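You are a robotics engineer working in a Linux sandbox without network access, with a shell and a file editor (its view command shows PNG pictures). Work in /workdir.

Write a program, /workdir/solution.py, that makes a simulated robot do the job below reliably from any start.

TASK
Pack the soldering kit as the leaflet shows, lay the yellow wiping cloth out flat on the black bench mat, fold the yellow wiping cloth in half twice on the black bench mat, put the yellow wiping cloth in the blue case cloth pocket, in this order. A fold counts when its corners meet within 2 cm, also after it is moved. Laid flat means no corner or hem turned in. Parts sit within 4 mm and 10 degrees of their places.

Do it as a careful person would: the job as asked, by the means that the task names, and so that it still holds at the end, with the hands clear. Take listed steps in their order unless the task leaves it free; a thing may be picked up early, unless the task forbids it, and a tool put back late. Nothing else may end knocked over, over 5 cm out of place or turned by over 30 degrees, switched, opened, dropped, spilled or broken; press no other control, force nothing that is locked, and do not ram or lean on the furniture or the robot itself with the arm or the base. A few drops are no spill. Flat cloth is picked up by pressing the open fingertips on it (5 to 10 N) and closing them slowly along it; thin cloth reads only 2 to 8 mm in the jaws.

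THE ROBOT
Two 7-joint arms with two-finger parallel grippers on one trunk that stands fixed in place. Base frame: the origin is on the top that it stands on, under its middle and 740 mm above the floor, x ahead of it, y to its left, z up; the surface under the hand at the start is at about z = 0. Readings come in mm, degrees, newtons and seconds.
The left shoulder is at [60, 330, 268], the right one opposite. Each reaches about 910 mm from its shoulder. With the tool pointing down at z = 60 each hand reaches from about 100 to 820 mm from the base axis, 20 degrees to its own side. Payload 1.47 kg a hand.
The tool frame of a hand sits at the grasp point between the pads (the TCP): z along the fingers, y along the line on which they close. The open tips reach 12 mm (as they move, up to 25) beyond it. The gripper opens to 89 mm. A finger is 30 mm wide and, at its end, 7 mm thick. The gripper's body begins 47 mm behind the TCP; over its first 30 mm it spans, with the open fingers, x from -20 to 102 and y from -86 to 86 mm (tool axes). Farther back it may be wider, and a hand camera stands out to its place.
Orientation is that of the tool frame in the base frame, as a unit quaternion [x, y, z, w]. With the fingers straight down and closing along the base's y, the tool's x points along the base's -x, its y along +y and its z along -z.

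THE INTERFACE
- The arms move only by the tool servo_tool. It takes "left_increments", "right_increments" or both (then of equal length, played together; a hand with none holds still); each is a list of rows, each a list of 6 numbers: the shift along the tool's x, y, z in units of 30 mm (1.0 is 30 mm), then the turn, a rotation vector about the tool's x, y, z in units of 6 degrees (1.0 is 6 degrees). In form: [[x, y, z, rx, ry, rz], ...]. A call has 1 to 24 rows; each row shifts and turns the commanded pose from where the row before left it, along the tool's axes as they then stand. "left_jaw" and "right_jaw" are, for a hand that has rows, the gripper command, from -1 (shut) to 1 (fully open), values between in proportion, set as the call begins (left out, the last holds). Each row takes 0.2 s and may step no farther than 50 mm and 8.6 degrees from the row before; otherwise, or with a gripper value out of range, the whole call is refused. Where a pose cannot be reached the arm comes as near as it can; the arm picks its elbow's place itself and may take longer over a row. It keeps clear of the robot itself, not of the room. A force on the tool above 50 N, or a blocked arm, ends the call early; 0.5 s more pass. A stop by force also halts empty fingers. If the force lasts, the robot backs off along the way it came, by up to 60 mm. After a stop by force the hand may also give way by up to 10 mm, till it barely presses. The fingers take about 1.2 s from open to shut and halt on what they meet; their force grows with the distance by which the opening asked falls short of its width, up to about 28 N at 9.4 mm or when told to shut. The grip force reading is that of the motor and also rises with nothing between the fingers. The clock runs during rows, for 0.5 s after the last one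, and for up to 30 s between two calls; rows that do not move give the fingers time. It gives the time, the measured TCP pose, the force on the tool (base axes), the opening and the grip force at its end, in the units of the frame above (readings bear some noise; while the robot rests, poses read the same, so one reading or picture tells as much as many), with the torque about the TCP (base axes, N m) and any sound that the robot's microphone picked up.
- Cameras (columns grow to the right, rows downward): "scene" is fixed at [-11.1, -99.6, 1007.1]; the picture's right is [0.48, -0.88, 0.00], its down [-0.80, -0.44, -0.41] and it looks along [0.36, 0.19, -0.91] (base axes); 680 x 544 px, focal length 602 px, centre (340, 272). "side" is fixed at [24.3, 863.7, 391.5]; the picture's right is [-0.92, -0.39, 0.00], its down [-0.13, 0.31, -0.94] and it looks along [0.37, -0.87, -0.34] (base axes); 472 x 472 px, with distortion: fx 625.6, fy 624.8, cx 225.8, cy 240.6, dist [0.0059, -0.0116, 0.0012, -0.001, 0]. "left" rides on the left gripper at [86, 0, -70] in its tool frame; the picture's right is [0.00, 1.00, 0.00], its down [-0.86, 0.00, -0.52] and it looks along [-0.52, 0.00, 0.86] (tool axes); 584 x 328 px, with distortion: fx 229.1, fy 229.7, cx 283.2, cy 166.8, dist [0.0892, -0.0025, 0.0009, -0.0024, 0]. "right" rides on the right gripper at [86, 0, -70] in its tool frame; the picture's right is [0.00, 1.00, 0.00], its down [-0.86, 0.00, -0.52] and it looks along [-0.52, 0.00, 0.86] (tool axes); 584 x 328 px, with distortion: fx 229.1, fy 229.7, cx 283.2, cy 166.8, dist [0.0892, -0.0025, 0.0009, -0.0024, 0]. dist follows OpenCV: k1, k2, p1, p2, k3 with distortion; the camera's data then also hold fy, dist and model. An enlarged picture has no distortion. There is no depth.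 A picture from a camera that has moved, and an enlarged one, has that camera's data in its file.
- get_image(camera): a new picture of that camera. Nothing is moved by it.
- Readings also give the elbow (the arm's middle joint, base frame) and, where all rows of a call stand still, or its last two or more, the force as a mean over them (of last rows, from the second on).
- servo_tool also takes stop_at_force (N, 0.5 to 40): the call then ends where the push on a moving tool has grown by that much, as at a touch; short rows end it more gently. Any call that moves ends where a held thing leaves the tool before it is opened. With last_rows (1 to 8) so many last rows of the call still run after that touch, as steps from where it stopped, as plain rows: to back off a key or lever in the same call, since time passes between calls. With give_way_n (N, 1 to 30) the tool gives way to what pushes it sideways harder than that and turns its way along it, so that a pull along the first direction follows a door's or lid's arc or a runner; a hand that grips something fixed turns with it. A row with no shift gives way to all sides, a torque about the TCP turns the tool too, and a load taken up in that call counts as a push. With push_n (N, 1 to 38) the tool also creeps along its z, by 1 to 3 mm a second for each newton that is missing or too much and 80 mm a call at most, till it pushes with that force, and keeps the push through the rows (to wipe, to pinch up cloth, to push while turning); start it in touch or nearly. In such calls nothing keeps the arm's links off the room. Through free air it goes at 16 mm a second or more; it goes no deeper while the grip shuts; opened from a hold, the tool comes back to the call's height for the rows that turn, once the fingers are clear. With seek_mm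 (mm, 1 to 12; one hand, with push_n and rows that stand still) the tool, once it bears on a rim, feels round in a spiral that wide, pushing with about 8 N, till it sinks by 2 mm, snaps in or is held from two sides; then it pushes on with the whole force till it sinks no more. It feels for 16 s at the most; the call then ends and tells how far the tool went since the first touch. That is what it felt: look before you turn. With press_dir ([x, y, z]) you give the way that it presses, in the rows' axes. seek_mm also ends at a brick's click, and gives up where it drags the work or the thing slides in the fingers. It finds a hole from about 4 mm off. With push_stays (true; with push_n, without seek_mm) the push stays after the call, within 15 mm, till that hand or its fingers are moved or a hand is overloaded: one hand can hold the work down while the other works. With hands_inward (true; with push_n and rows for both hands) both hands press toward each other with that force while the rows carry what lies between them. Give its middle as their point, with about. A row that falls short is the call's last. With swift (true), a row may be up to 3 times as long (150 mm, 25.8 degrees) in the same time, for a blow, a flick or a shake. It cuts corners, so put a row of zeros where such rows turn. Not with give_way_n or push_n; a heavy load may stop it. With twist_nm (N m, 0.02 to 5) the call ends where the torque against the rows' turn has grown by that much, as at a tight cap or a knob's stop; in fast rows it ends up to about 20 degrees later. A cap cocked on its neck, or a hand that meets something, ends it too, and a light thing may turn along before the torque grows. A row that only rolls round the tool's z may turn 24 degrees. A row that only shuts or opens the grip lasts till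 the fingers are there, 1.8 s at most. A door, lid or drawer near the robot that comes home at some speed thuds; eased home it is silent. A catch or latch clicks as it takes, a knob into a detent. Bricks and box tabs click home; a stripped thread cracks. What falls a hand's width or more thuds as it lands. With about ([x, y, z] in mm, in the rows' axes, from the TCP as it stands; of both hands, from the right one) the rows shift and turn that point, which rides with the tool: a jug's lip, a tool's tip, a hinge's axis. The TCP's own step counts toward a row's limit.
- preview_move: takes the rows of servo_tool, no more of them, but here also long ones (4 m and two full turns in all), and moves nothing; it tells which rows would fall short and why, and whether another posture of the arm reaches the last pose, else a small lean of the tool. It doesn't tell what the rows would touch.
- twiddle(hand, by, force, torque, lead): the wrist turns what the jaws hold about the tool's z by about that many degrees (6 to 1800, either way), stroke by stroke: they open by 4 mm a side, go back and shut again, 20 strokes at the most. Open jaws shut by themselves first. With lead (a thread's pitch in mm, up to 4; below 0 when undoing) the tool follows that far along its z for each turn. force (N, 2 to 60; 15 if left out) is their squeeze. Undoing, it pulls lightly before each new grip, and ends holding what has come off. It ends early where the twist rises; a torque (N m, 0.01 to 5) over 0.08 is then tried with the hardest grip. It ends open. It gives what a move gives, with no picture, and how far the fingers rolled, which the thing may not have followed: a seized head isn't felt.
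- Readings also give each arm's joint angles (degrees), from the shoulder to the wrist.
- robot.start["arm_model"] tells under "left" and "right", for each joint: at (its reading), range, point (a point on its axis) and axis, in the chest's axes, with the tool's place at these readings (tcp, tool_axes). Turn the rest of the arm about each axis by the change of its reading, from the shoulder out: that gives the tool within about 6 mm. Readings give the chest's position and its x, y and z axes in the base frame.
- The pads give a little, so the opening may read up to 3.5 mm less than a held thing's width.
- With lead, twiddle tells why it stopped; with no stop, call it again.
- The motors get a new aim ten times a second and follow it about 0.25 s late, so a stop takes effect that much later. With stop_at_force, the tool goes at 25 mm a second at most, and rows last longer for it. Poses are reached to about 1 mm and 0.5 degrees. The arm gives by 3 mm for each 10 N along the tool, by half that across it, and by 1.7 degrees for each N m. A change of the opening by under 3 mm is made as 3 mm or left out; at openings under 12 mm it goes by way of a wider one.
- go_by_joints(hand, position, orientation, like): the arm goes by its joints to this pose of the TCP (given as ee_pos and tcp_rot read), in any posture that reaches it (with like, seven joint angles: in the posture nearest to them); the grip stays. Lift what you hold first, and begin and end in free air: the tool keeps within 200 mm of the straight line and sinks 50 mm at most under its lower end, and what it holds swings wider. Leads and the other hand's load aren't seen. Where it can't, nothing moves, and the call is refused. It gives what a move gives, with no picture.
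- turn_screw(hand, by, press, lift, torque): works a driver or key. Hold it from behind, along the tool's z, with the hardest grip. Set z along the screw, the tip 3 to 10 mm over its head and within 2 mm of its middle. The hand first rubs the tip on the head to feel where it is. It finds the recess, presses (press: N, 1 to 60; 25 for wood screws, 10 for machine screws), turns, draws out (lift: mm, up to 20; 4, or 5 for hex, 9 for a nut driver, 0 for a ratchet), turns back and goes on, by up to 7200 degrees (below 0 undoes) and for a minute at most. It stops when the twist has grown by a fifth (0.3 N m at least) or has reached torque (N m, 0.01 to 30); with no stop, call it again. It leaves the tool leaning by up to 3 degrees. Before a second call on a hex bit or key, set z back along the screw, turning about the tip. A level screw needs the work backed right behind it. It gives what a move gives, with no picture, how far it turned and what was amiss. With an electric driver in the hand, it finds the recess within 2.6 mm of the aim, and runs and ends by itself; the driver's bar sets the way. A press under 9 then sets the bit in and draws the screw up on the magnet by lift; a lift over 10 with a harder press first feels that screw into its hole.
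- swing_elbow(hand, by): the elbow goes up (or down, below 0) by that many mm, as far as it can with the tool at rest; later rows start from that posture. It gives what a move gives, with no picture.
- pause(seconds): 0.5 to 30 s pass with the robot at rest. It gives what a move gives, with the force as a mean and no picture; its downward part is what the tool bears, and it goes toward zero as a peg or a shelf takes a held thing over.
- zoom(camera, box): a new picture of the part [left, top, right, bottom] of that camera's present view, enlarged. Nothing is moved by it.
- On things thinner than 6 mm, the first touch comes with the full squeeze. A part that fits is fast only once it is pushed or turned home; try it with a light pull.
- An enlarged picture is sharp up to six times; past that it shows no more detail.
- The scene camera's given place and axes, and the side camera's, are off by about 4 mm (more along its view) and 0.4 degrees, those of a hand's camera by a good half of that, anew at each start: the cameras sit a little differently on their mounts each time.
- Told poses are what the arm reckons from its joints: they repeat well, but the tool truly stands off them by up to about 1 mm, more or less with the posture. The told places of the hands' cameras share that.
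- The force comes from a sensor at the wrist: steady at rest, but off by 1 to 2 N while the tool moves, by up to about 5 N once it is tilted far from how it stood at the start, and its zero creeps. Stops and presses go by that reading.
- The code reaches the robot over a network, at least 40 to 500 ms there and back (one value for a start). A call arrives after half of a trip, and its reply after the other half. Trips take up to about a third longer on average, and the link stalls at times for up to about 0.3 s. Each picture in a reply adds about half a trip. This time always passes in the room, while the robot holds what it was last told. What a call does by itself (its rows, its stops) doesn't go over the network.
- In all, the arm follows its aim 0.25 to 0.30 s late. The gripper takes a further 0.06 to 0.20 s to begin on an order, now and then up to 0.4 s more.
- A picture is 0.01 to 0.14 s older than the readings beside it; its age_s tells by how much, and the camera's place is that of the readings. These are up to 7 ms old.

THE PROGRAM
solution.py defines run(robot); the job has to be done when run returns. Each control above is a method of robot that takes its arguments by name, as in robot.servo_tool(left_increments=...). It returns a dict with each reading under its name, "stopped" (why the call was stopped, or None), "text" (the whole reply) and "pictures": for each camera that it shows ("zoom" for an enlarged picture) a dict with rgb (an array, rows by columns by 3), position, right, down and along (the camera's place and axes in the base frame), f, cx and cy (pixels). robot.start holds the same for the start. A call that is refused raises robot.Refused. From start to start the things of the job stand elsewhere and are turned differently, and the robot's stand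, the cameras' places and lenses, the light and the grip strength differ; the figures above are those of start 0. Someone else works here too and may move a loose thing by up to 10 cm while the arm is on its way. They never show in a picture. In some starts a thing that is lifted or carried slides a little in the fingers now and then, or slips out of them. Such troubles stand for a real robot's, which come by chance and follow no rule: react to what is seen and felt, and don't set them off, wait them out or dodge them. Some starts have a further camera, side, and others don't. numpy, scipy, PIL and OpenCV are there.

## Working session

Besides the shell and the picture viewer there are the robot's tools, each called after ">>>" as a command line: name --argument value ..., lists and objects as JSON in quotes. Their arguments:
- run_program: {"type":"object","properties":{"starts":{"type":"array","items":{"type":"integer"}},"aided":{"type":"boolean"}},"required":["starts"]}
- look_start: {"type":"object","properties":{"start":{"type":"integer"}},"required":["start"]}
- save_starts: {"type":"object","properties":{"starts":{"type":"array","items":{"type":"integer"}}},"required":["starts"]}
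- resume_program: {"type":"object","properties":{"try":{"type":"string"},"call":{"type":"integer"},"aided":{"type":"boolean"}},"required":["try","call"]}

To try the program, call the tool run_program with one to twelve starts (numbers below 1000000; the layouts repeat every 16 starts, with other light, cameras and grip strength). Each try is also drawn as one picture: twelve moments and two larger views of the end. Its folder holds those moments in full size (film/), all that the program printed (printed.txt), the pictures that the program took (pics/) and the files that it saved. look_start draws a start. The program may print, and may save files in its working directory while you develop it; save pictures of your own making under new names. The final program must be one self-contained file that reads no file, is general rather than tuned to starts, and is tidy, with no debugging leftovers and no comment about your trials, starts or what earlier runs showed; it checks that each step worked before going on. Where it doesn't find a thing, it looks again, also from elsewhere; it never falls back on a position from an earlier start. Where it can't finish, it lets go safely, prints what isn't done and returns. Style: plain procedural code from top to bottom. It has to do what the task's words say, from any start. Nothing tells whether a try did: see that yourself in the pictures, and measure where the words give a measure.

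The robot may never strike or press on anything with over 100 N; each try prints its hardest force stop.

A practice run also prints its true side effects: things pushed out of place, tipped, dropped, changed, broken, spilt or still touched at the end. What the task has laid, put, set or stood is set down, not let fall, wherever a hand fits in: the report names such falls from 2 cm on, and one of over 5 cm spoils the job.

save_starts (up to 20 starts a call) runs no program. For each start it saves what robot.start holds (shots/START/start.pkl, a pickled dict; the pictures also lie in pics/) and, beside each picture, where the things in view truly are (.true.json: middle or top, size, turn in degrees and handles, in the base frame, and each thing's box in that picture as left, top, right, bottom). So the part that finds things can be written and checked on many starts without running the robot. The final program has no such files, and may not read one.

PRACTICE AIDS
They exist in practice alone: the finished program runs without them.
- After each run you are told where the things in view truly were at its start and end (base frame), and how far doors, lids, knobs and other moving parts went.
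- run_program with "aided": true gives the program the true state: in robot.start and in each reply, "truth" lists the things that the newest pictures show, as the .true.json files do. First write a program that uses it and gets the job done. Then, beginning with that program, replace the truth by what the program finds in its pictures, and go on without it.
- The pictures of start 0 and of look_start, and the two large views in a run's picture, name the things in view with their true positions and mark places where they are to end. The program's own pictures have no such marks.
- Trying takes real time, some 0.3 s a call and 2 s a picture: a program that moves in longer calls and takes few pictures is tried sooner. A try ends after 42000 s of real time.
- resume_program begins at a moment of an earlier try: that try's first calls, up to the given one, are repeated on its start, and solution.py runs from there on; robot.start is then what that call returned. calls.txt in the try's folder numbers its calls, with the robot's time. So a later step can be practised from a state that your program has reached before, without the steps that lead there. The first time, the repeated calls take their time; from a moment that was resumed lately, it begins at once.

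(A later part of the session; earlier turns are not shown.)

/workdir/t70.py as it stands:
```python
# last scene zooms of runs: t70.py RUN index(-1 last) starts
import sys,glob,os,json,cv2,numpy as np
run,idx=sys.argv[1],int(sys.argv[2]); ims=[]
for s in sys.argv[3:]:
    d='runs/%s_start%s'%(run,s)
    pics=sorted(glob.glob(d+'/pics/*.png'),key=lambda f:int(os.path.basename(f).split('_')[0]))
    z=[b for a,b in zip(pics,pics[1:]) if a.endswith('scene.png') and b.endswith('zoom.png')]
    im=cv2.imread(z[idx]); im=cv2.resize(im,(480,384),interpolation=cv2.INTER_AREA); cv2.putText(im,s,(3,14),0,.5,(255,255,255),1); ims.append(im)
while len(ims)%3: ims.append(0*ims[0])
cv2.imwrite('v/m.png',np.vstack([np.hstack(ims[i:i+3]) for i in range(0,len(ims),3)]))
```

>>> run_program --starts '[5008,5026,5043,5060,5077,5094,5112,5130,5147,5165,5182,5199]'

```text
start 5008: the program ran to its end; ended at 837 s after 452 calls; force stops 0; side effects: none; picture: runs/062_start5008/film.png
truly, at the start (base frame, mm): orange gas can middle [416.0, -84.0, 55.0], turned -84.0 degrees; heat gel bottle middle [418.0, 152.0, 40.0], turned -45.0 degrees; red fitting brush middle [262.0, 80.0, 13.0], turned -93.0 degrees; blue fitting brush middle [235.0, 25.0, 13.0], turned -85.0 degrees; small flux tin middle [388.0, 42.0, 18.0], turned 101.0 degrees; green solder reel middle [335.0, 143.0, 23.0], turned 116.0 degrees; red tape spool middle [408.0, -26.0, 14.0], turned -177.0 degrees; brown abrasive block middle [288.0, -53.0, 15.0], turned -81.0 degrees; small olive box middle [221.0, 145.0, 16.0], turned 37.0 degrees; yellow wiping cloth middle [309.0, -221.0, 6.0], its own corners [[175.0, -148.0, 3.0], [168.0, -327.0, 1.0], [441.0, -354.0, 1.0], [446.0, -119.0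, 4.0]], 64% lying open; black bench mat top [322.0, 0.0, 2.0], turned 90.0 degrees; blue case cloth pocket top [431.0, 330.0, 4.0], turned 90.0 degrees; soldering kit leaflet middle [595.0, -10.0, 133.0], turned -90.0 degrees; blue soldering case middle [345.0, 330.0, 19.0], turned -90.0 degrees; yellow pipe tail middle [363.0, -386.0, 49.0], turned 90.0 degrees; blue pipe tail middle [311.0, -386.0, 49.0], turned 90.0 degrees
truly, at the end (base frame, mm): orange gas can middle [316.0, 404.0, 57.0], turned -83.0 degrees; heat gel bottle middle [316.0, 342.0, 42.0], turned -45.0 degrees; red fitting brush middle [315.0, 292.0, 64.0], turned 179.0 degrees; blue fitting brush middle [315.0, 248.0, 64.0], turned 177.0 degrees; small flux tin middle [253.0, 400.0, 20.0], turned 103.0 degrees; green solder reel middle [253.0, 326.0, 25.0], turned 117.0 degrees; red tape spool middle [253.0, 258.0, 16.0], turned -164.0 degrees; brown abrasive block middle [197.0, 378.0, 17.0], turned -90.0 degrees; small olive box middle [195.0, 275.0, 18.0], turned 90.0 degrees; yellow wiping cloth middle [420.0, 317.0, 12.0], its own corners [[492.0, 246.0, 13.0], [482.0, 238.0, 5.0], [486.0, 235.0, 6.0], [483.0, 242.0, 8.0]], 24% lying open; black bench mat top [322.0, 0.0, 2.0], turned 90.0 degrees; blue case cloth pocket top [431.0, 330.0, 4.0], turned 90.0 degrees; manifold leaflet middle [509.0, -670.0, 133.0], turned -90.0 degrees; new cartridge middle [205.0, 665.0, 30.0], turned 90.0 degrees; push-fit stop end middle [194.0, -553.0, 15.0], turned 90.0 degrees; blue pipe tail middle [311.0, -386.0, 49.0], turned 90.0 degrees

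start 5026: the program ran to its end; ended at 853 s after 438 calls; force stops 0; side effects: none; picture: runs/062_start5026/film.png
truly, at the start (base frame, mm): orange gas can middle [353.0, -46.0, 55.0], turned 63.0 degrees; heat gel bottle middle [300.0, 157.0, 40.0], turned 151.0 degrees; red fitting brush middle [269.0, 68.0, 13.0], turned -103.0 degrees; blue fitting brush middle [240.0, -13.0, 13.0], turned -92.0 degrees; small flux tin middle [386.0, 68.0, 18.0], turned -91.0 degrees; green solder reel middle [393.0, 159.0, 23.0], turned 167.0 degrees; red tape spool middle [424.0, -3.0, 14.0], turned -36.0 degrees; brown abrasive block middle [174.0, -62.0, 15.0], turned -7.0 degrees; small olive box middle [197.0, 145.0, 16.0], turned -27.0 degrees; yellow wiping cloth middle [309.0, -221.0, 6.0], its own corners [[175.0, -148.0, 3.0], [168.0, -327.0, 1.0], [441.0, -354.0, 1.0], [446.0, -119.0, 4.0]], 64% lying open; black bench mat top [322.0, 0.0, 2.0], turned 90.0 degrees; blue case cloth pocket top [431.0, 330.0, 4.0], turned 90.0 degrees; soldering kit leaflet middle [595.0, -10.0, 133.0], turned -90.0 degrees; blue soldering case middle [345.0, 330.0, 19.0], turned -90.0 degrees; yellow pipe tail middle [363.0, -386.0, 49.0], turned 90.0 degrees; blue pipe tail middle [311.0, -386.0, 49.0], turned 90.0 degrees
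truly, at the end (base frame, mm): orange gas can middle [316.0, 404.0, 57.0], turned 65.0 degrees; heat gel bottle middle [314.0, 343.0, 42.0], turned 150.0 degrees; red fitting brush middle [315.0, 291.0, 64.0], turned 180.0 degrees; blue fitting brush middle [316.0, 247.0, 64.0], turned -178.0 degrees; small flux tin middle [253.0, 399.0, 20.0], turned -93.0 degrees; green solder reel middle [253.0, 326.0, 25.0], turned 168.0 degrees; red tape spool middle [253.0, 258.0, 16.0], turned -22.0 degrees; brown abrasive block middle [196.0, 378.0, 17.0], turned -90.0 degrees; small olive box middle [195.0, 276.0, 18.0], turned -90.0 degrees; yellow wiping cloth middle [423.0, 318.0, 12.0], its own corners [[490.0, 243.0, 17.0], [489.0, 245.0, 5.0], [494.0, 242.0, 6.0], [487.0, 241.0, 11.0]], 24% lying open; black bench mat top [322.0, 0.0, 2.0], turned 90.0 degrees; blue case cloth pocket top [431.0, 330.0, 4.0], turned 90.0 degrees; manifold leaflet middle [509.0, -670.0, 133.0], turned -90.0 degrees; push-fit stop end middle [194.0, -553.0, 15.0], turned 90.0 degrees; blue pipe tail middle [311.0, -386.0, 49.0], turned 90.0 degrees; yellow pipe tail middle [363.0, -386.0, 49.0], turned 90.0 degrees

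start 5043: the program ran to its end; ended at 995 s after 518 calls; force stops 0; side effects: none; picture: runs/062_start5043/film.png
truly, at the start (base frame, mm): orange gas can middle [390.0, 125.0, 55.0], turned 40.0 degrees; heat gel bottle middle [376.0, 191.0, 40.0], turned 178.0 degrees; red fitting brush middle [274.0, 161.0, 13.0], turned -105.0 degrees; blue fitting brush middle [271.0, 101.0, 13.0], turned -94.0 degrees; small flux tin middle [361.0, 23.0, 18.0], turned -59.0 degrees; green solder reel middle [417.0, 264.0, 23.0], turned 90.0 degrees; red tape spool middle [172.0, 187.0, 14.0], turned -177.0 degrees; brown abrasive block middle [213.0, 31.0, 15.0], turned -50.0 degrees; small olive box middle [217.0, 251.0, 16.0], turned -154.0 degrees; yellow wiping cloth middle [256.0, -123.0, 10.0], its own corners [[124.0, -45.0, 1.0], [117.0, -227.0, 1.0], [390.0, -250.0, 1.0], [392.0, -16.0, 3.0]], 64% lying open; black bench mat top [323.0, 100.0, 2.0], turned 90.0 degrees; blue case cloth pocket top [431.0, 430.0, 4.0], turned 90.0 degrees; soldering kit leaflet middle [595.0, 90.0, 133.0], turned -90.0 degrees; blue soldering case middle [345.0, 430.0, 19.0], turned -90.0 degrees; yellow pipe tail middle [363.0, -286.0, 49.0], turned 90.0 degrees; blue pipe tail middle [311.0, -286.0, 49.0], turned 90.0 degrees
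truly, at the end (base frame, mm): orange gas can middle [315.0, 504.0, 57.0], turned 42.0 degrees; heat gel bottle middle [314.0, 443.0, 42.0], turned 178.0 degrees; red fitting brush middle [315.0, 392.0, 64.0], turned -157.0 degrees; blue fitting brush middle [315.0, 347.0, 64.0], turned -180.0 degrees; small flux tin middle [252.0, 500.0, 20.0], turned -58.0 degrees; green solder reel middle [252.0, 426.0, 25.0], turned 90.0 degrees; red tape spool middle [252.0, 357.0, 16.0], turned -116.0 degrees; brown abrasive block middle [195.0, 477.0, 17.0], turned -90.0 degrees; small olive box middle [196.0, 374.0, 18.0], turned -91.0 degrees; yellow wiping cloth middle [424.0, 420.0, 11.0], its own corners [[494.0, 343.0, 14.0], [493.0, 347.0, 5.0], [498.0, 345.0, 6.0], [491.0, 350.0, 12.0]], 25% lying open; black bench mat top [323.0, 100.0, 2.0], turned 90.0 degrees; blue case cloth pocket top [432.0, 430.0, 4.0], turned 90.0 degrees; manifold leaflet middle [509.0, -570.0, 133.0], turned -90.0 degrees; yellow valve handle middle [188.0, -610.0, 10.0], turned -99.0 degrees; blue soldering case middle [345.0, 430.0, 19.0], turned -90.0 degrees; new cartridge middle [205.0, 765.0, 30.0], turned 90.0 degrees

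start 5060: the program ran to its end; ended at 874 s after 533 calls; force stops 0; side effects: none; picture: runs/062_start5060/film.png
truly, at the start (base frame, mm): orange gas can middle [437.0, 115.0, 55.0], turned 47.0 degrees; heat gel bottle middle [234.0, 137.0, 40.0], turned 13.0 degrees; red fitting brush middle [278.0, 67.0, 13.0], turned -98.0 degrees; blue fitting brush middle [273.0, 3.0, 13.0], turned -80.0 degrees; small flux tin middle [424.0, -74.0, 18.0], turned 137.0 degrees; green solder reel middle [349.0, 143.0, 23.0], turned -91.0 degrees; red tape spool middle [253.0, -90.0, 14.0], turned -122.0 degrees; brown abrasive block middle [158.0, 26.0, 15.0], turned -56.0 degrees; small olive box middle [383.0, 38.0, 16.0], turned 100.0 degrees; yellow wiping cloth middle [309.0, -221.0, 6.0], its own corners [[175.0, -148.0, 3.0], [167.0, -327.0, 1.0], [441.0, -354.0, 1.0], [446.0, -120.0, 4.0]], 64% lying open; black bench mat top [322.0, 0.0, 2.0], turned 90.0 degrees; blue case cloth pocket top [431.0, 330.0, 4.0], turned 90.0 degrees; soldering kit leaflet middle [595.0, -10.0, 133.0], turned -90.0 degrees; blue soldering case middle [345.0, 330.0, 19.0], turned -90.0 degrees; yellow pipe tail middle [363.0, -386.0, 49.0], turned 90.0 degrees; blue pipe tail middle [311.0, -386.0, 49.0], turned 90.0 degrees
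truly, at the end (base frame, mm): orange gas can middle [316.0, 405.0, 57.0], turned 46.0 degrees; heat gel bottle middle [315.0, 343.0, 42.0], turned 14.0 degrees; red fitting brush middle [314.0, 292.0, 64.0], turned 179.0 degrees; blue fitting brush middle [315.0, 248.0, 64.0], turned -180.0 degrees; small flux tin middle [251.0, 401.0, 20.0], turned 136.0 degrees; green solder reel middle [252.0, 327.0, 25.0], turned -88.0 degrees; red tape spool middle [254.0, 258.0, 16.0], turned -123.0 degrees; brown abrasive block middle [196.0, 378.0, 17.0], turned -90.0 degrees; small olive box middle [196.0, 275.0, 18.0], turned 90.0 degrees; yellow wiping cloth middle [421.0, 319.0, 12.0], its own corners [[490.0, 244.0, 15.0], [488.0, 245.0, 5.0], [491.0, 243.0, 7.0], [486.0, 243.0, 10.0]], 24% lying open; black bench mat top [322.0, 0.0, 2.0], turned 90.0 degrees; blue case cloth pocket top [431.0, 330.0, 4.0], turned 90.0 degrees; manifold leaflet middle [509.0, -670.0, 133.0], turned -90.0 degrees; blue pipe tail middle [311.0, -386.0, 49.0], turned 90.0 degrees; push-fit stop end middle [194.0, -553.0, 15.0], turned 90.0 degrees; yellow pipe tail middle [363.0, -386.0, 49.0], turned 90.0 degrees

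start 5077: the program ran to its end; ended at 762 s after 431 calls; force stops 0; side effects: none; picture: runs/062_start5077/film.png
truly, at the start (base frame, mm): orange gas can middle [145.0, -132.0, 54.0], turned -35.0 degrees; heat gel bottle middle [379.0, -120.0, 40.0], turned -20.0 degrees; red fitting brush middle [277.0, -82.0, 13.0], turned -87.0 degrees; blue fitting brush middle [264.0, -140.0, 13.0], turned -88.0 degrees; small flux tin middle [361.0, -231.0, 18.0], turned -56.0 degrees; green solder reel middle [396.0, -11.0, 23.0], turned 60.0 degrees; red tape spool middle [308.0, -7.0, 14.0], turned 142.0 degrees; brown abrasive block middle [266.0, -235.0, 15.0], turned 95.0 degrees; small olive box middle [193.0, 25.0, 16.0], turned -14.0 degrees; yellow wiping cloth middle [297.0, -385.0, 9.0], its own corners [[164.0, -305.0, 3.0], [154.0, -486.0, 1.0], [426.0, -516.0, 1.0], [434.0, -282.0, 3.0]], 64% lying open; black bench mat top [323.0, -150.0, 2.0], turned 90.0 degrees; blue case cloth pocket top [431.0, 180.0, 4.0], turned 90.0 degrees; yellow pipe tail middle [363.0, -536.0, 49.0], turned 90.0 degrees; blue pipe tail middle [311.0, -536.0, 49.0], turned 90.0 degrees; white pipe liner middle [363.0, -584.0, 17.0], turned 90.0 degrees; red pipe tail middle [259.0, -536.0, 49.0], turned 90.0 degrees
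truly, at the end (base frame, mm): orange gas can middle [314.0, 253.0, 57.0], turned -34.0 degrees; heat gel bottle middle [315.0, 193.0, 42.0], turned -21.0 degrees; red fitting brush middle [314.0, 143.0, 64.0], turned -173.0 degrees; blue fitting brush middle [315.0, 98.0, 64.0], turned -178.0 degrees; small flux tin middle [253.0, 250.0, 20.0], turned -57.0 degrees; green solder reel middle [253.0, 176.0, 25.0], turned 59.0 degrees; red tape spool middle [254.0, 106.0, 16.0], turned 141.0 degrees; brown abrasive block middle [195.0, 228.0, 17.0], turned 90.0 degrees; small olive box middle [196.0, 125.0, 18.0], turned -90.0 degrees; yellow wiping cloth middle [424.0, 170.0, 12.0], its own corners [[493.0, 95.0, 16.0], [488.0, 98.0, 5.0], [497.0, 100.0, 5.0], [492.0, 95.0, 11.0]], 24% lying open; black bench mat top [323.0, -150.0, 2.0], turned 90.0 degrees; blue case cloth pocket top [431.0, 180.0, 4.0], turned 90.0 degrees; pressure reducer leaflet middle [468.0, 655.0, 133.0], turned -90.0 degrees; blue pipe tail middle [311.0, -536.0, 49.0], turned 90.0 degrees; yellow pipe tail middle [363.0, -536.0, 49.0], turned 90.0 degrees; red pipe tail middle [259.0, -536.0, 49.0], turned 90.0 degrees

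start 5094: the program ran to its end; ended at 779 s after 422 calls; force stops 0; side effects: none; picture: runs/062_start5094/film.png
truly, at the start (base frame, mm): orange gas can middle [426.0, -42.0, 55.0], turned -14.0 degrees; heat gel bottle middle [400.0, 42.0, 40.0], turned 58.0 degrees; red fitting brush middle [299.0, 78.0, 13.0], turned -91.0 degrees; blue fitting brush middle [295.0, 28.0, 13.0], turned -90.0 degrees; small flux tin middle [338.0, -61.0, 18.0], turned -90.0 degrees; green solder reel middle [388.0, 146.0, 23.0], turned -134.0 degrees; red tape spool middle [233.0, -70.0, 14.0], turned 8.0 degrees; brown abrasive block middle [169.0, -12.0, 15.0], turned 106.0 degrees; small olive box middle [293.0, 140.0, 16.0], turned -148.0 degrees; yellow wiping cloth middle [309.0, -221.0, 6.0], its own corners [[175.0, -148.0, 3.0], [168.0, -327.0, 1.0], [441.0, -354.0, 1.0], [446.0, -119.0, 4.0]], 64% lying open; black bench mat top [322.0, 0.0, 2.0], turned 90.0 degrees; blue case cloth pocket top [431.0, 330.0, 4.0], turned 90.0 degrees; yellow pipe tail middle [363.0, -386.0, 49.0], turned 90.0 degrees; blue pipe tail middle [311.0, -386.0, 49.0], turned 90.0 degrees; red pipe tail middle [259.0, -386.0, 49.0], turned 90.0 degrees; blue soldering case middle [345.0, 330.0, 19.0], turned -90.0 degrees
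truly, at the end (base frame, mm): orange gas can middle [315.0, 404.0, 57.0], turned -13.0 degrees; heat gel bottle middle [315.0, 343.0, 42.0], turned 59.0 degrees; red fitting brush middle [315.0, 291.0, 64.0], turned 176.0 degrees; blue fitting brush middle [315.0, 248.0, 64.0], turned 179.0 degrees; small flux tin middle [252.0, 400.0, 20.0], turned -90.0 degrees; green solder reel middle [253.0, 325.0, 25.0], turned -134.0 degrees; red tape spool middle [253.0, 258.0, 16.0], turned 9.0 degrees; brown abrasive block middle [197.0, 378.0, 17.0], turned 90.0 degrees; small olive box middle [195.0, 276.0, 18.0], turned -90.0 degrees; yellow wiping cloth middle [427.0, 315.0, 11.0], its own corners [[500.0, 246.0, 16.0], [498.0, 246.0, 5.0], [502.0, 245.0, 7.0], [500.0, 243.0, 11.0]], 25% lying open; black bench mat top [322.0, 0.0, 2.0], turned 90.0 degrees; blue case cloth pocket top [431.0, 330.0, 4.0], turned 90.0 degrees; manifold leaflet middle [509.0, -670.0, 133.0], turned -90.0 degrees; new cartridge middle [205.0, 665.0, 30.0], turned 90.0 degrees; blue pipe tail middle [311.0, -386.0, 49.0], turned 90.0 degrees; yellow pipe tail middle [363.0, -386.0, 49.0], turned 90.0 degrees

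start 5112: the program ran to its end; ended at 644 s after 411 calls; force stops 0; side effects: none; picture: runs/062_start5112/film.png
truly, at the start (base frame, mm): orange gas can middle [393.0, 208.0, 55.0], turned 156.0 degrees; heat gel bottle middle [258.0, 232.0, 40.0], turned -124.0 degrees; red fitting brush middle [275.0, 175.0, 13.0], turned -90.0 degrees; blue fitting brush middle [279.0, 135.0, 13.0], turned -90.0 degrees; small flux tin middle [440.0, 26.0, 18.0], turned -74.0 degrees; green solder reel middle [411.0, 129.0, 23.0], turned -109.0 degrees; red tape spool middle [297.0, 6.0, 14.0], turned -52.0 degrees; brown abrasive block middle [185.0, 56.0, 15.0], turned 13.0 degrees; small olive box middle [153.0, 169.0, 16.0], turned -138.0 degrees; yellow wiping cloth middle [261.0, -132.0, 9.0], its own corners [[128.0, -57.0, 1.0], [123.0, -240.0, 1.0], [396.0, -259.0, 1.0], [395.0, -24.0, 3.0]], 63% lying open; black bench mat top [323.0, 100.0, 2.0], turned 90.0 degrees; blue case cloth pocket top [431.0, 430.0, 4.0], turned 90.0 degrees; soldering kit leaflet middle [595.0, 90.0, 133.0], turned -90.0 degrees; blue soldering case middle [345.0, 430.0, 19.0], turned -90.0 degrees; yellow pipe tail middle [363.0, -286.0, 49.0], turned 90.0 degrees; blue pipe tail middle [311.0, -286.0, 49.0], turned 90.0 degrees
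truly, at the end (base frame, mm): orange gas can middle [315.0, 504.0, 57.0], turned 157.0 degrees; heat gel bottle middle [315.0, 443.0, 42.0], turned -122.0 degrees; red fitting brush middle [315.0, 391.0, 64.0], turned -175.0 degrees; blue fitting brush middle [314.0, 348.0, 64.0], turned -178.0 degrees; small flux tin middle [252.0, 501.0, 20.0], turned -74.0 degrees; green solder reel middle [253.0, 427.0, 25.0], turned -109.0 degrees; red tape spool middle [253.0, 357.0, 16.0], turned -51.0 degrees; brown abrasive block middle [196.0, 477.0, 17.0], turned 90.0 degrees; small olive box middle [195.0, 375.0, 18.0], turned -90.0 degrees; yellow wiping cloth middle [429.0, 408.0, 12.0], its own corners [[503.0, 338.0, 20.0], [500.0, 340.0, 5.0], [509.0, 340.0, 5.0], [500.0, 334.0, 9.0]], 24% lying open; black bench mat top [323.0, 100.0, 2.0], turned 90.0 degrees; blue case cloth pocket top [431.0, 430.0, 4.0], turned 90.0 degrees; manifold leaflet middle [509.0, -570.0, 133.0], turned -90.0 degrees; push-fit stop end middle [194.0, -559.0, 15.0], turned 90.0 degrees; yellow valve handle middle [188.0, -610.0, 10.0], turned -99.0 degrees; blue soldering case middle [345.0, 430.0, 19.0], turned -90.0 degrees

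start 5130: the program ran to its end; ended at 745 s after 442 calls; force stops 0; side effects: none; picture: runs/062_start5130/film.png
truly, at the start (base frame, mm): orange gas can middle [400.0, 23.0, 55.0], turned 100.0 degrees; heat gel bottle middle [413.0, 119.0, 40.0], turned 48.0 degrees; red fitting brush middle [272.0, 64.0, 13.0], turned -105.0 degrees; blue fitting brush middle [273.0, -33.0, 13.0], turned -107.0 degrees; small flux tin middle [423.0, -58.0, 18.0], turned -27.0 degrees; green solder reel middle [290.0, 146.0, 23.0], turned 38.0 degrees; red tape spool middle [149.0, 45.0, 14.0], turned -128.0 degrees; brown abrasive block middle [146.0, -36.0, 15.0], turned 162.0 degrees; small olive box middle [182.0, 160.0, 16.0], turned 69.0 degrees; yellow wiping cloth middle [309.0, -221.0, 6.0], its own corners [[175.0, -148.0, 3.0], [168.0, -327.0, 1.0], [441.0, -354.0, 1.0], [446.0, -119.0, 4.0]], 64% lying open; black bench mat top [322.0, 0.0, 2.0], turned 90.0 degrees; blue case cloth pocket top [431.0, 330.0, 4.0], turned 90.0 degrees; soldering kit leaflet middle [595.0, -10.0, 133.0], turned -90.0 degrees; yellow pipe tail middle [363.0, -386.0, 49.0], turned 90.0 degrees; blue soldering case middle [345.0, 330.0, 19.0], turned -90.0 degrees; blue pipe tail middle [311.0, -386.0, 49.0], turned 90.0 degrees
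truly, at the end (base frame, mm): orange gas can middle [315.0, 404.0, 57.0], turned 101.0 degrees; heat gel bottle middle [315.0, 343.0, 42.0], turned 49.0 degrees; red fitting brush middle [315.0, 292.0, 64.0], turned 180.0 degrees; blue fitting brush middle [316.0, 247.0, 64.0], turned 179.0 degrees; small flux tin middle [253.0, 400.0, 20.0], turned -28.0 degrees; green solder reel middle [253.0, 326.0, 25.0], turned 44.0 degrees; red tape spool middle [254.0, 256.0, 16.0], turned -135.0 degrees; brown abrasive block middle [196.0, 377.0, 17.0], turned 89.0 degrees; small olive box middle [196.0, 275.0, 18.0], turned 91.0 degrees; yellow wiping cloth middle [427.0, 317.0, 12.0], its own corners [[499.0, 244.0, 16.0], [496.0, 247.0, 5.0], [503.0, 248.0, 6.0], [496.0, 244.0, 10.0]], 24% lying open; black bench mat top [322.0, 0.0, 2.0], turned 90.0 degrees; blue case cloth pocket top [431.0, 330.0, 4.0], turned 90.0 degrees; manifold leaflet middle [509.0, -670.0, 133.0], turned -90.0 degrees; new cartridge middle [205.0, 665.0, 30.0], turned 90.0 degrees; blue pipe tail middle [311.0, -386.0, 49.0], turned 90.0 degrees; yellow pipe tail middle [363.0, -386.0, 49.0], turned 90.0 degrees

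start 5147: the program ran to its end; ended at 633 s after 421 calls; force stops 0; side effects: none; picture: runs/062_start5147/film.png
truly, at the start (base frame, mm): orange gas can middle [417.0, -236.0, 55.0], turned -126.0 degrees; heat gel bottle middle [177.0, -150.0, 40.0], turned 168.0 degrees; red fitting brush middle [275.0, -120.0, 13.0], turned -89.0 degrees; blue fitting brush middle [278.0, -178.0, 13.0], turned -83.0 degrees; small flux tin middle [385.0, -163.0, 18.0], turned 90.0 degrees; green solder reel middle [430.0, -90.0, 23.0], turned 159.0 degrees; red tape spool middle [346.0, -257.0, 14.0], turned 71.0 degrees; brown abrasive block middle [208.0, -238.0, 15.0], turned 170.0 degrees; small olive box middle [268.0, -49.0, 16.0], turned -135.0 degrees; yellow wiping cloth middle [309.0, -421.0, 6.0], its own corners [[175.0, -348.0, 3.0], [167.0, -527.0, 1.0], [441.0, -554.0, 1.0], [446.0, -320.0, 4.0]], 64% lying open; black bench mat top [322.0, -200.0, 2.0], turned 90.0 degrees; blue case cloth pocket top [431.0, 130.0, 4.0], turned 90.0 degrees; soldering kit leaflet middle [595.0, -210.0, 133.0], turned -90.0 degrees; yellow pipe tail middle [363.0, -586.0, 49.0], turned 90.0 degrees; blue pipe tail middle [311.0, -586.0, 49.0], turned 90.0 degrees; blue soldering case middle [345.0, 130.0, 19.0], turned -90.0 degrees
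truly, at the end (base frame, mm): orange gas can middle [314.0, 204.0, 57.0], turned -127.0 degrees; heat gel bottle middle [315.0, 143.0, 42.0], turned 169.0 degrees; red fitting brush middle [315.0, 92.0, 64.0], turned 180.0 degrees; blue fitting brush middle [314.0, 48.0, 64.0], turned 180.0 degrees; small flux tin middle [253.0, 200.0, 20.0], turned 91.0 degrees; green solder reel middle [252.0, 126.0, 25.0], turned 161.0 degrees; red tape spool middle [253.0, 57.0, 16.0], turned 73.0 degrees; brown abrasive block middle [197.0, 177.0, 17.0], turned 90.0 degrees; small olive box middle [196.0, 74.0, 18.0], turned -89.0 degrees; yellow wiping cloth middle [429.0, 116.0, 12.0], its own corners [[506.0, 51.0, 18.0], [494.0, 47.0, 5.0], [508.0, 55.0, 5.0], [500.0, 36.0, 12.0]], 25% lying open; black bench mat top [322.0, -200.0, 2.0], turned 90.0 degrees; blue case cloth pocket top [432.0, 130.0, 4.0], turned 90.0 degrees; pressure reducer leaflet middle [469.0, 605.0, 133.0], turned -90.0 degrees; blue pipe tail middle [311.0, -586.0, 49.0], turned 90.0 degrees; yellow pipe tail middle [363.0, -586.0, 49.0], turned 90.0 degrees; red pipe tail middle [259.0, -586.0, 49.0], turned 90.0 degrees

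start 5165: the program ran to its end; ended at 839 s after 453 calls; force stops 0; side effects: none; picture: runs/062_start5165/film.png
truly, at the start (base frame, mm): orange gas can middle [250.0, 136.0, 55.0], turned -14.0 degrees; heat gel bottle middle [410.0, 126.0, 40.0], turned 23.0 degrees; red fitting brush middle [288.0, 69.0, 13.0], turned -90.0 degrees; blue fitting brush middle [286.0, -3.0, 13.0], turned -90.0 degrees; small flux tin middle [402.0, 56.0, 18.0], turned -2.0 degrees; green solder reel middle [356.0, -70.0, 23.0], turned 85.0 degrees; red tape spool middle [154.0, 45.0, 14.0], turned 54.0 degrees; brown abrasive block middle [247.0, -91.0, 15.0], turned -33.0 degrees; small olive box middle [165.0, 146.0, 16.0], turned -16.0 degrees; yellow wiping cloth middle [339.0, -221.0, 10.0], its own corners [[207.0, -139.0, 3.0], [196.0, -319.0, 1.0], [468.0, -352.0, 1.0], [479.0, -119.0, 3.0]], 64% lying open; black bench mat top [323.0, 0.0, 2.0], turned 90.0 degrees; blue case cloth pocket top [431.0, 330.0, 4.0], turned 90.0 degrees; soldering kit leaflet middle [595.0, -10.0, 133.0], turned -90.0 degrees; blue soldering case middle [345.0, 330.0, 19.0], turned -90.0 degrees; yellow pipe tail middle [363.0, -386.0, 49.0], turned 90.0 degrees; blue pipe tail middle [311.0, -386.0, 49.0], turned 90.0 degrees
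truly, at the end (base frame, mm): orange gas can middle [315.0, 404.0, 57.0], turned -14.0 degrees; heat gel bottle middle [315.0, 343.0, 42.0], turned 23.0 degrees; red fitting brush middle [314.0, 292.0, 64.0], turned 179.0 degrees; blue fitting brush middle [315.0, 247.0, 64.0], turned 177.0 degrees; small flux tin middle [252.0, 400.0, 20.0], turned -2.0 degrees; green solder reel middle [253.0, 326.0, 25.0], turned 84.0 degrees; red tape spool middle [253.0, 257.0, 16.0], turned 53.0 degrees; brown abrasive block middle [197.0, 377.0, 17.0], turned -89.0 degrees; small olive box middle [197.0, 274.0, 18.0], turned -90.0 degrees; yellow wiping cloth middle [427.0, 311.0, 10.0], its own corners [[512.0, 265.0, 15.0], [473.0, 225.0, 13.0], [505.0, 236.0, 5.0], [504.0, 237.0, 13.0]], 28% lying open; black bench mat top [323.0, 0.0, 2.0], turned 90.0 degrees; blue case cloth pocket top [431.0, 330.0, 4.0], turned 90.0 degrees; manifold leaflet middle [509.0, -670.0, 133.0], turned -90.0 degrees; new cartridge middle [205.0, 665.0, 30.0], turned 90.0 degrees; blue pipe tail middle [311.0, -386.0, 49.0], turned 90.0 degrees; push-fit stop end middle [194.0, -553.0, 15.0], turned 90.0 degrees
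Not done: putting the cloth in its pocket (the cloth is in the pocket, but its corners have come apart).

start 5182: the program ran to its end; ended at 874 s after 418 calls; force stops 0; side effects: none; picture: runs/062_start5182/film.png
truly, at the start (base frame, mm): orange gas can middle [407.0, 72.0, 55.0], turned -15.0 degrees; heat gel bottle middle [372.0, 142.0, 40.0], turned 36.0 degrees; red fitting brush middle [303.0, 54.0, 13.0], turned -81.0 degrees; blue fitting brush middle [368.0, -4.0, 13.0], turned -90.0 degrees; small flux tin middle [161.0, 74.0, 18.0], turned 126.0 degrees; green solder reel middle [298.0, 134.0, 23.0], turned 163.0 degrees; red tape spool middle [263.0, -79.0, 14.0], turned -82.0 degrees; brown abrasive block middle [201.0, -99.0, 15.0], turned -98.0 degrees; small olive box middle [215.0, 148.0, 16.0], turned -6.0 degrees; yellow wiping cloth middle [335.0, -220.0, 10.0], its own corners [[215.0, -136.0, 16.0], [192.0, -320.0, 1.0], [464.0, -350.0, 1.0], [475.0, -121.0, 3.0]], 64% lying open; black bench mat top [322.0, 0.0, 2.0], turned 90.0 degrees; blue case cloth pocket top [431.0, 330.0, 4.0], turned 90.0 degrees; soldering kit leaflet middle [595.0, -10.0, 133.0], turned -90.0 degrees; yellow pipe tail middle [363.0, -386.0, 49.0], turned 90.0 degrees; blue pipe tail middle [311.0, -386.0, 49.0], turned 90.0 degrees; red pipe tail middle [259.0, -386.0, 49.0], turned 90.0 degrees
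truly, at the end (base frame, mm): orange gas can middle [315.0, 404.0, 57.0], turned -16.0 degrees; heat gel bottle middle [314.0, 344.0, 42.0], turned 36.0 degrees; red fitting brush middle [314.0, 292.0, 64.0], turned 177.0 degrees; blue fitting brush middle [315.0, 247.0, 64.0], turned 180.0 degrees; small flux tin middle [252.0, 399.0, 20.0], turned 126.0 degrees; green solder reel middle [252.0, 326.0, 25.0], turned 163.0 degrees; red tape spool middle [253.0, 257.0, 16.0], turned -66.0 degrees; brown abrasive block middle [197.0, 377.0, 17.0], turned -90.0 degrees; small olive box middle [196.0, 275.0, 18.0], turned -90.0 degrees; yellow wiping cloth middle [424.0, 301.0, 12.0], its own corners [[498.0, 238.0, 17.0], [483.0, 225.0, 32.0], [496.0, 228.0, 5.0], [490.0, 233.0, 18.0]], 24% lying open; black bench mat top [322.0, 0.0, 2.0], turned 90.0 degrees; blue case cloth pocket top [431.0, 330.0, 4.0], turned 90.0 degrees; manifold leaflet middle [509.0, -670.0, 133.0], turned -90.0 degrees; new cartridge middle [205.0, 665.0, 30.0], turned 90.0 degrees; push-fit stop end middle [194.0, -553.0, 15.0], turned 90.0 degrees; blue pipe tail middle [311.0, -386.0, 49.0], turned 90.0 degrees

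start 5199: the program ran to its end; ended at 748 s after 424 calls; force stops 2, the hardest at 50 N; side effects: none; picture: runs/062_start5199/film.png
truly, at the start (base frame, mm): orange gas can middle [439.0, -145.0, 55.0], turned 21.0 degrees; heat gel bottle middle [458.0, 14.0, 40.0], turned 153.0 degrees; red fitting brush middle [272.0, -26.0, 13.0], turned -97.0 degrees; blue fitting brush middle [237.0, -79.0, 13.0], turned -85.0 degrees; small flux tin middle [353.0, -159.0, 18.0], turned -89.0 degrees; green solder reel middle [388.0, -37.0, 23.0], turned -59.0 degrees; red tape spool middle [203.0, 37.0, 14.0], turned -10.0 degrees; brown abrasive block middle [301.0, 50.0, 15.0], turned -175.0 degrees; small olive box middle [260.0, -192.0, 16.0], turned -12.0 degrees; yellow wiping cloth middle [309.0, -321.0, 6.0], its own corners [[175.0, -248.0, 3.0], [167.0, -427.0, 1.0], [441.0, -454.0, 1.0], [446.0, -220.0, 4.0]], 64% lying open; black bench mat top [322.0, -100.0, 2.0], turned 90.0 degrees; blue case cloth pocket top [431.0, 230.0, 4.0], turned 90.0 degrees; push-fit stop end middle [194.0, -653.0, 15.0], turned 90.0 degrees; push-fit stop end middle [182.0, -706.0, 15.0], turned 90.0 degrees; soldering kit leaflet middle [595.0, -110.0, 133.0], turned -90.0 degrees; push-fit stop end middle [194.0, -759.0, 15.0], turned 90.0 degrees
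truly, at the end (base frame, mm): orange gas can middle [315.0, 304.0, 57.0], turned 20.0 degrees; heat gel bottle middle [315.0, 243.0, 42.0], turned 154.0 degrees; red fitting brush middle [315.0, 193.0, 64.0], turned -177.0 degrees; blue fitting brush middle [316.0, 149.0, 64.0], turned -177.0 degrees; small flux tin middle [253.0, 299.0, 20.0], turned -90.0 degrees; green solder reel middle [254.0, 226.0, 25.0], turned -59.0 degrees; red tape spool middle [254.0, 157.0, 16.0], turned -11.0 degrees; brown abrasive block middle [197.0, 278.0, 17.0], turned -89.0 degrees; small olive box middle [196.0, 175.0, 18.0], turned -89.0 degrees; yellow wiping cloth middle [425.0, 221.0, 12.0], its own corners [[497.0, 149.0, 16.0], [493.0, 148.0, 5.0], [498.0, 148.0, 6.0], [493.0, 149.0, 13.0]], 25% lying open; black bench mat top [322.0, -100.0, 2.0], turned 90.0 degrees; blue case cloth pocket top [432.0, 230.0, 4.0], turned 90.0 degrees; pressure reducer leaflet middle [469.0, 705.0, 133.0], turned -90.0 degrees; blue pipe tail middle [311.0, -486.0, 49.0], turned 90.0 degrees; yellow pipe tail middle [363.0, -486.0, 49.0], turned 90.0 degrees; red pipe tail middle [259.0, -486.0, 49.0], turned 90.0 degrees
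```

```bash
cd /workdir
ls runs/062_start5165; tail -42 runs/062_start5165/calls.txt | cut -c1-200; python3 t70.py 062 -2 5147 5165 5182 5112 5008 5199; cp v/m.png v/m1.png; python3 t70.py 062 -1 5147 5165 5182 5112 5008 5199
```

```text
calls.txt
film
film.png
pics
printed.txt
solution.py
412 769.2 s servo_tool
413 770.7 s servo_tool
414 772.2 s servo_tool
415 773.8 s servo_tool
416 775.3 s servo_tool
417 777.1 s servo_tool
418 779.1 s servo_tool
419 780.1 s servo_tool
420 781.1 s servo_tool
421 784.5 s servo_tool
422 784.7 s get_image
423 785.2 s zoom
424 787.1 s servo_tool
425 792.7 s servo_tool
426 794.1 s servo_tool
427 795.9 s servo_tool
428 797.0 s servo_tool
429 798.2 s servo_tool
430 799.4 s servo_tool
431 800.6 s servo_tool
432 802.1 s servo_tool
433 803.6 s servo_tool
434 805.3 s servo_tool
435 806.3 s servo_tool
436 807.8 s servo_tool
437 809.4 s servo_tool
438 810.9 s servo_tool
439 812.5 s servo_tool
440 813.7 s servo_tool
441 814.9 s servo_tool
442 816.3 s servo_tool
443 821.8 s servo_tool
444 823.2 s servo_tool
445 825.0 s servo_tool
446 827.0 s servo_tool
447 828.9 s servo_tool
448 830.7 s servo_tool
449 831.7 s servo_tool
450 837.3 s servo_tool
451 838.5 s servo_tool
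452 838.7 s get_image
453 839.2 s zoom
```

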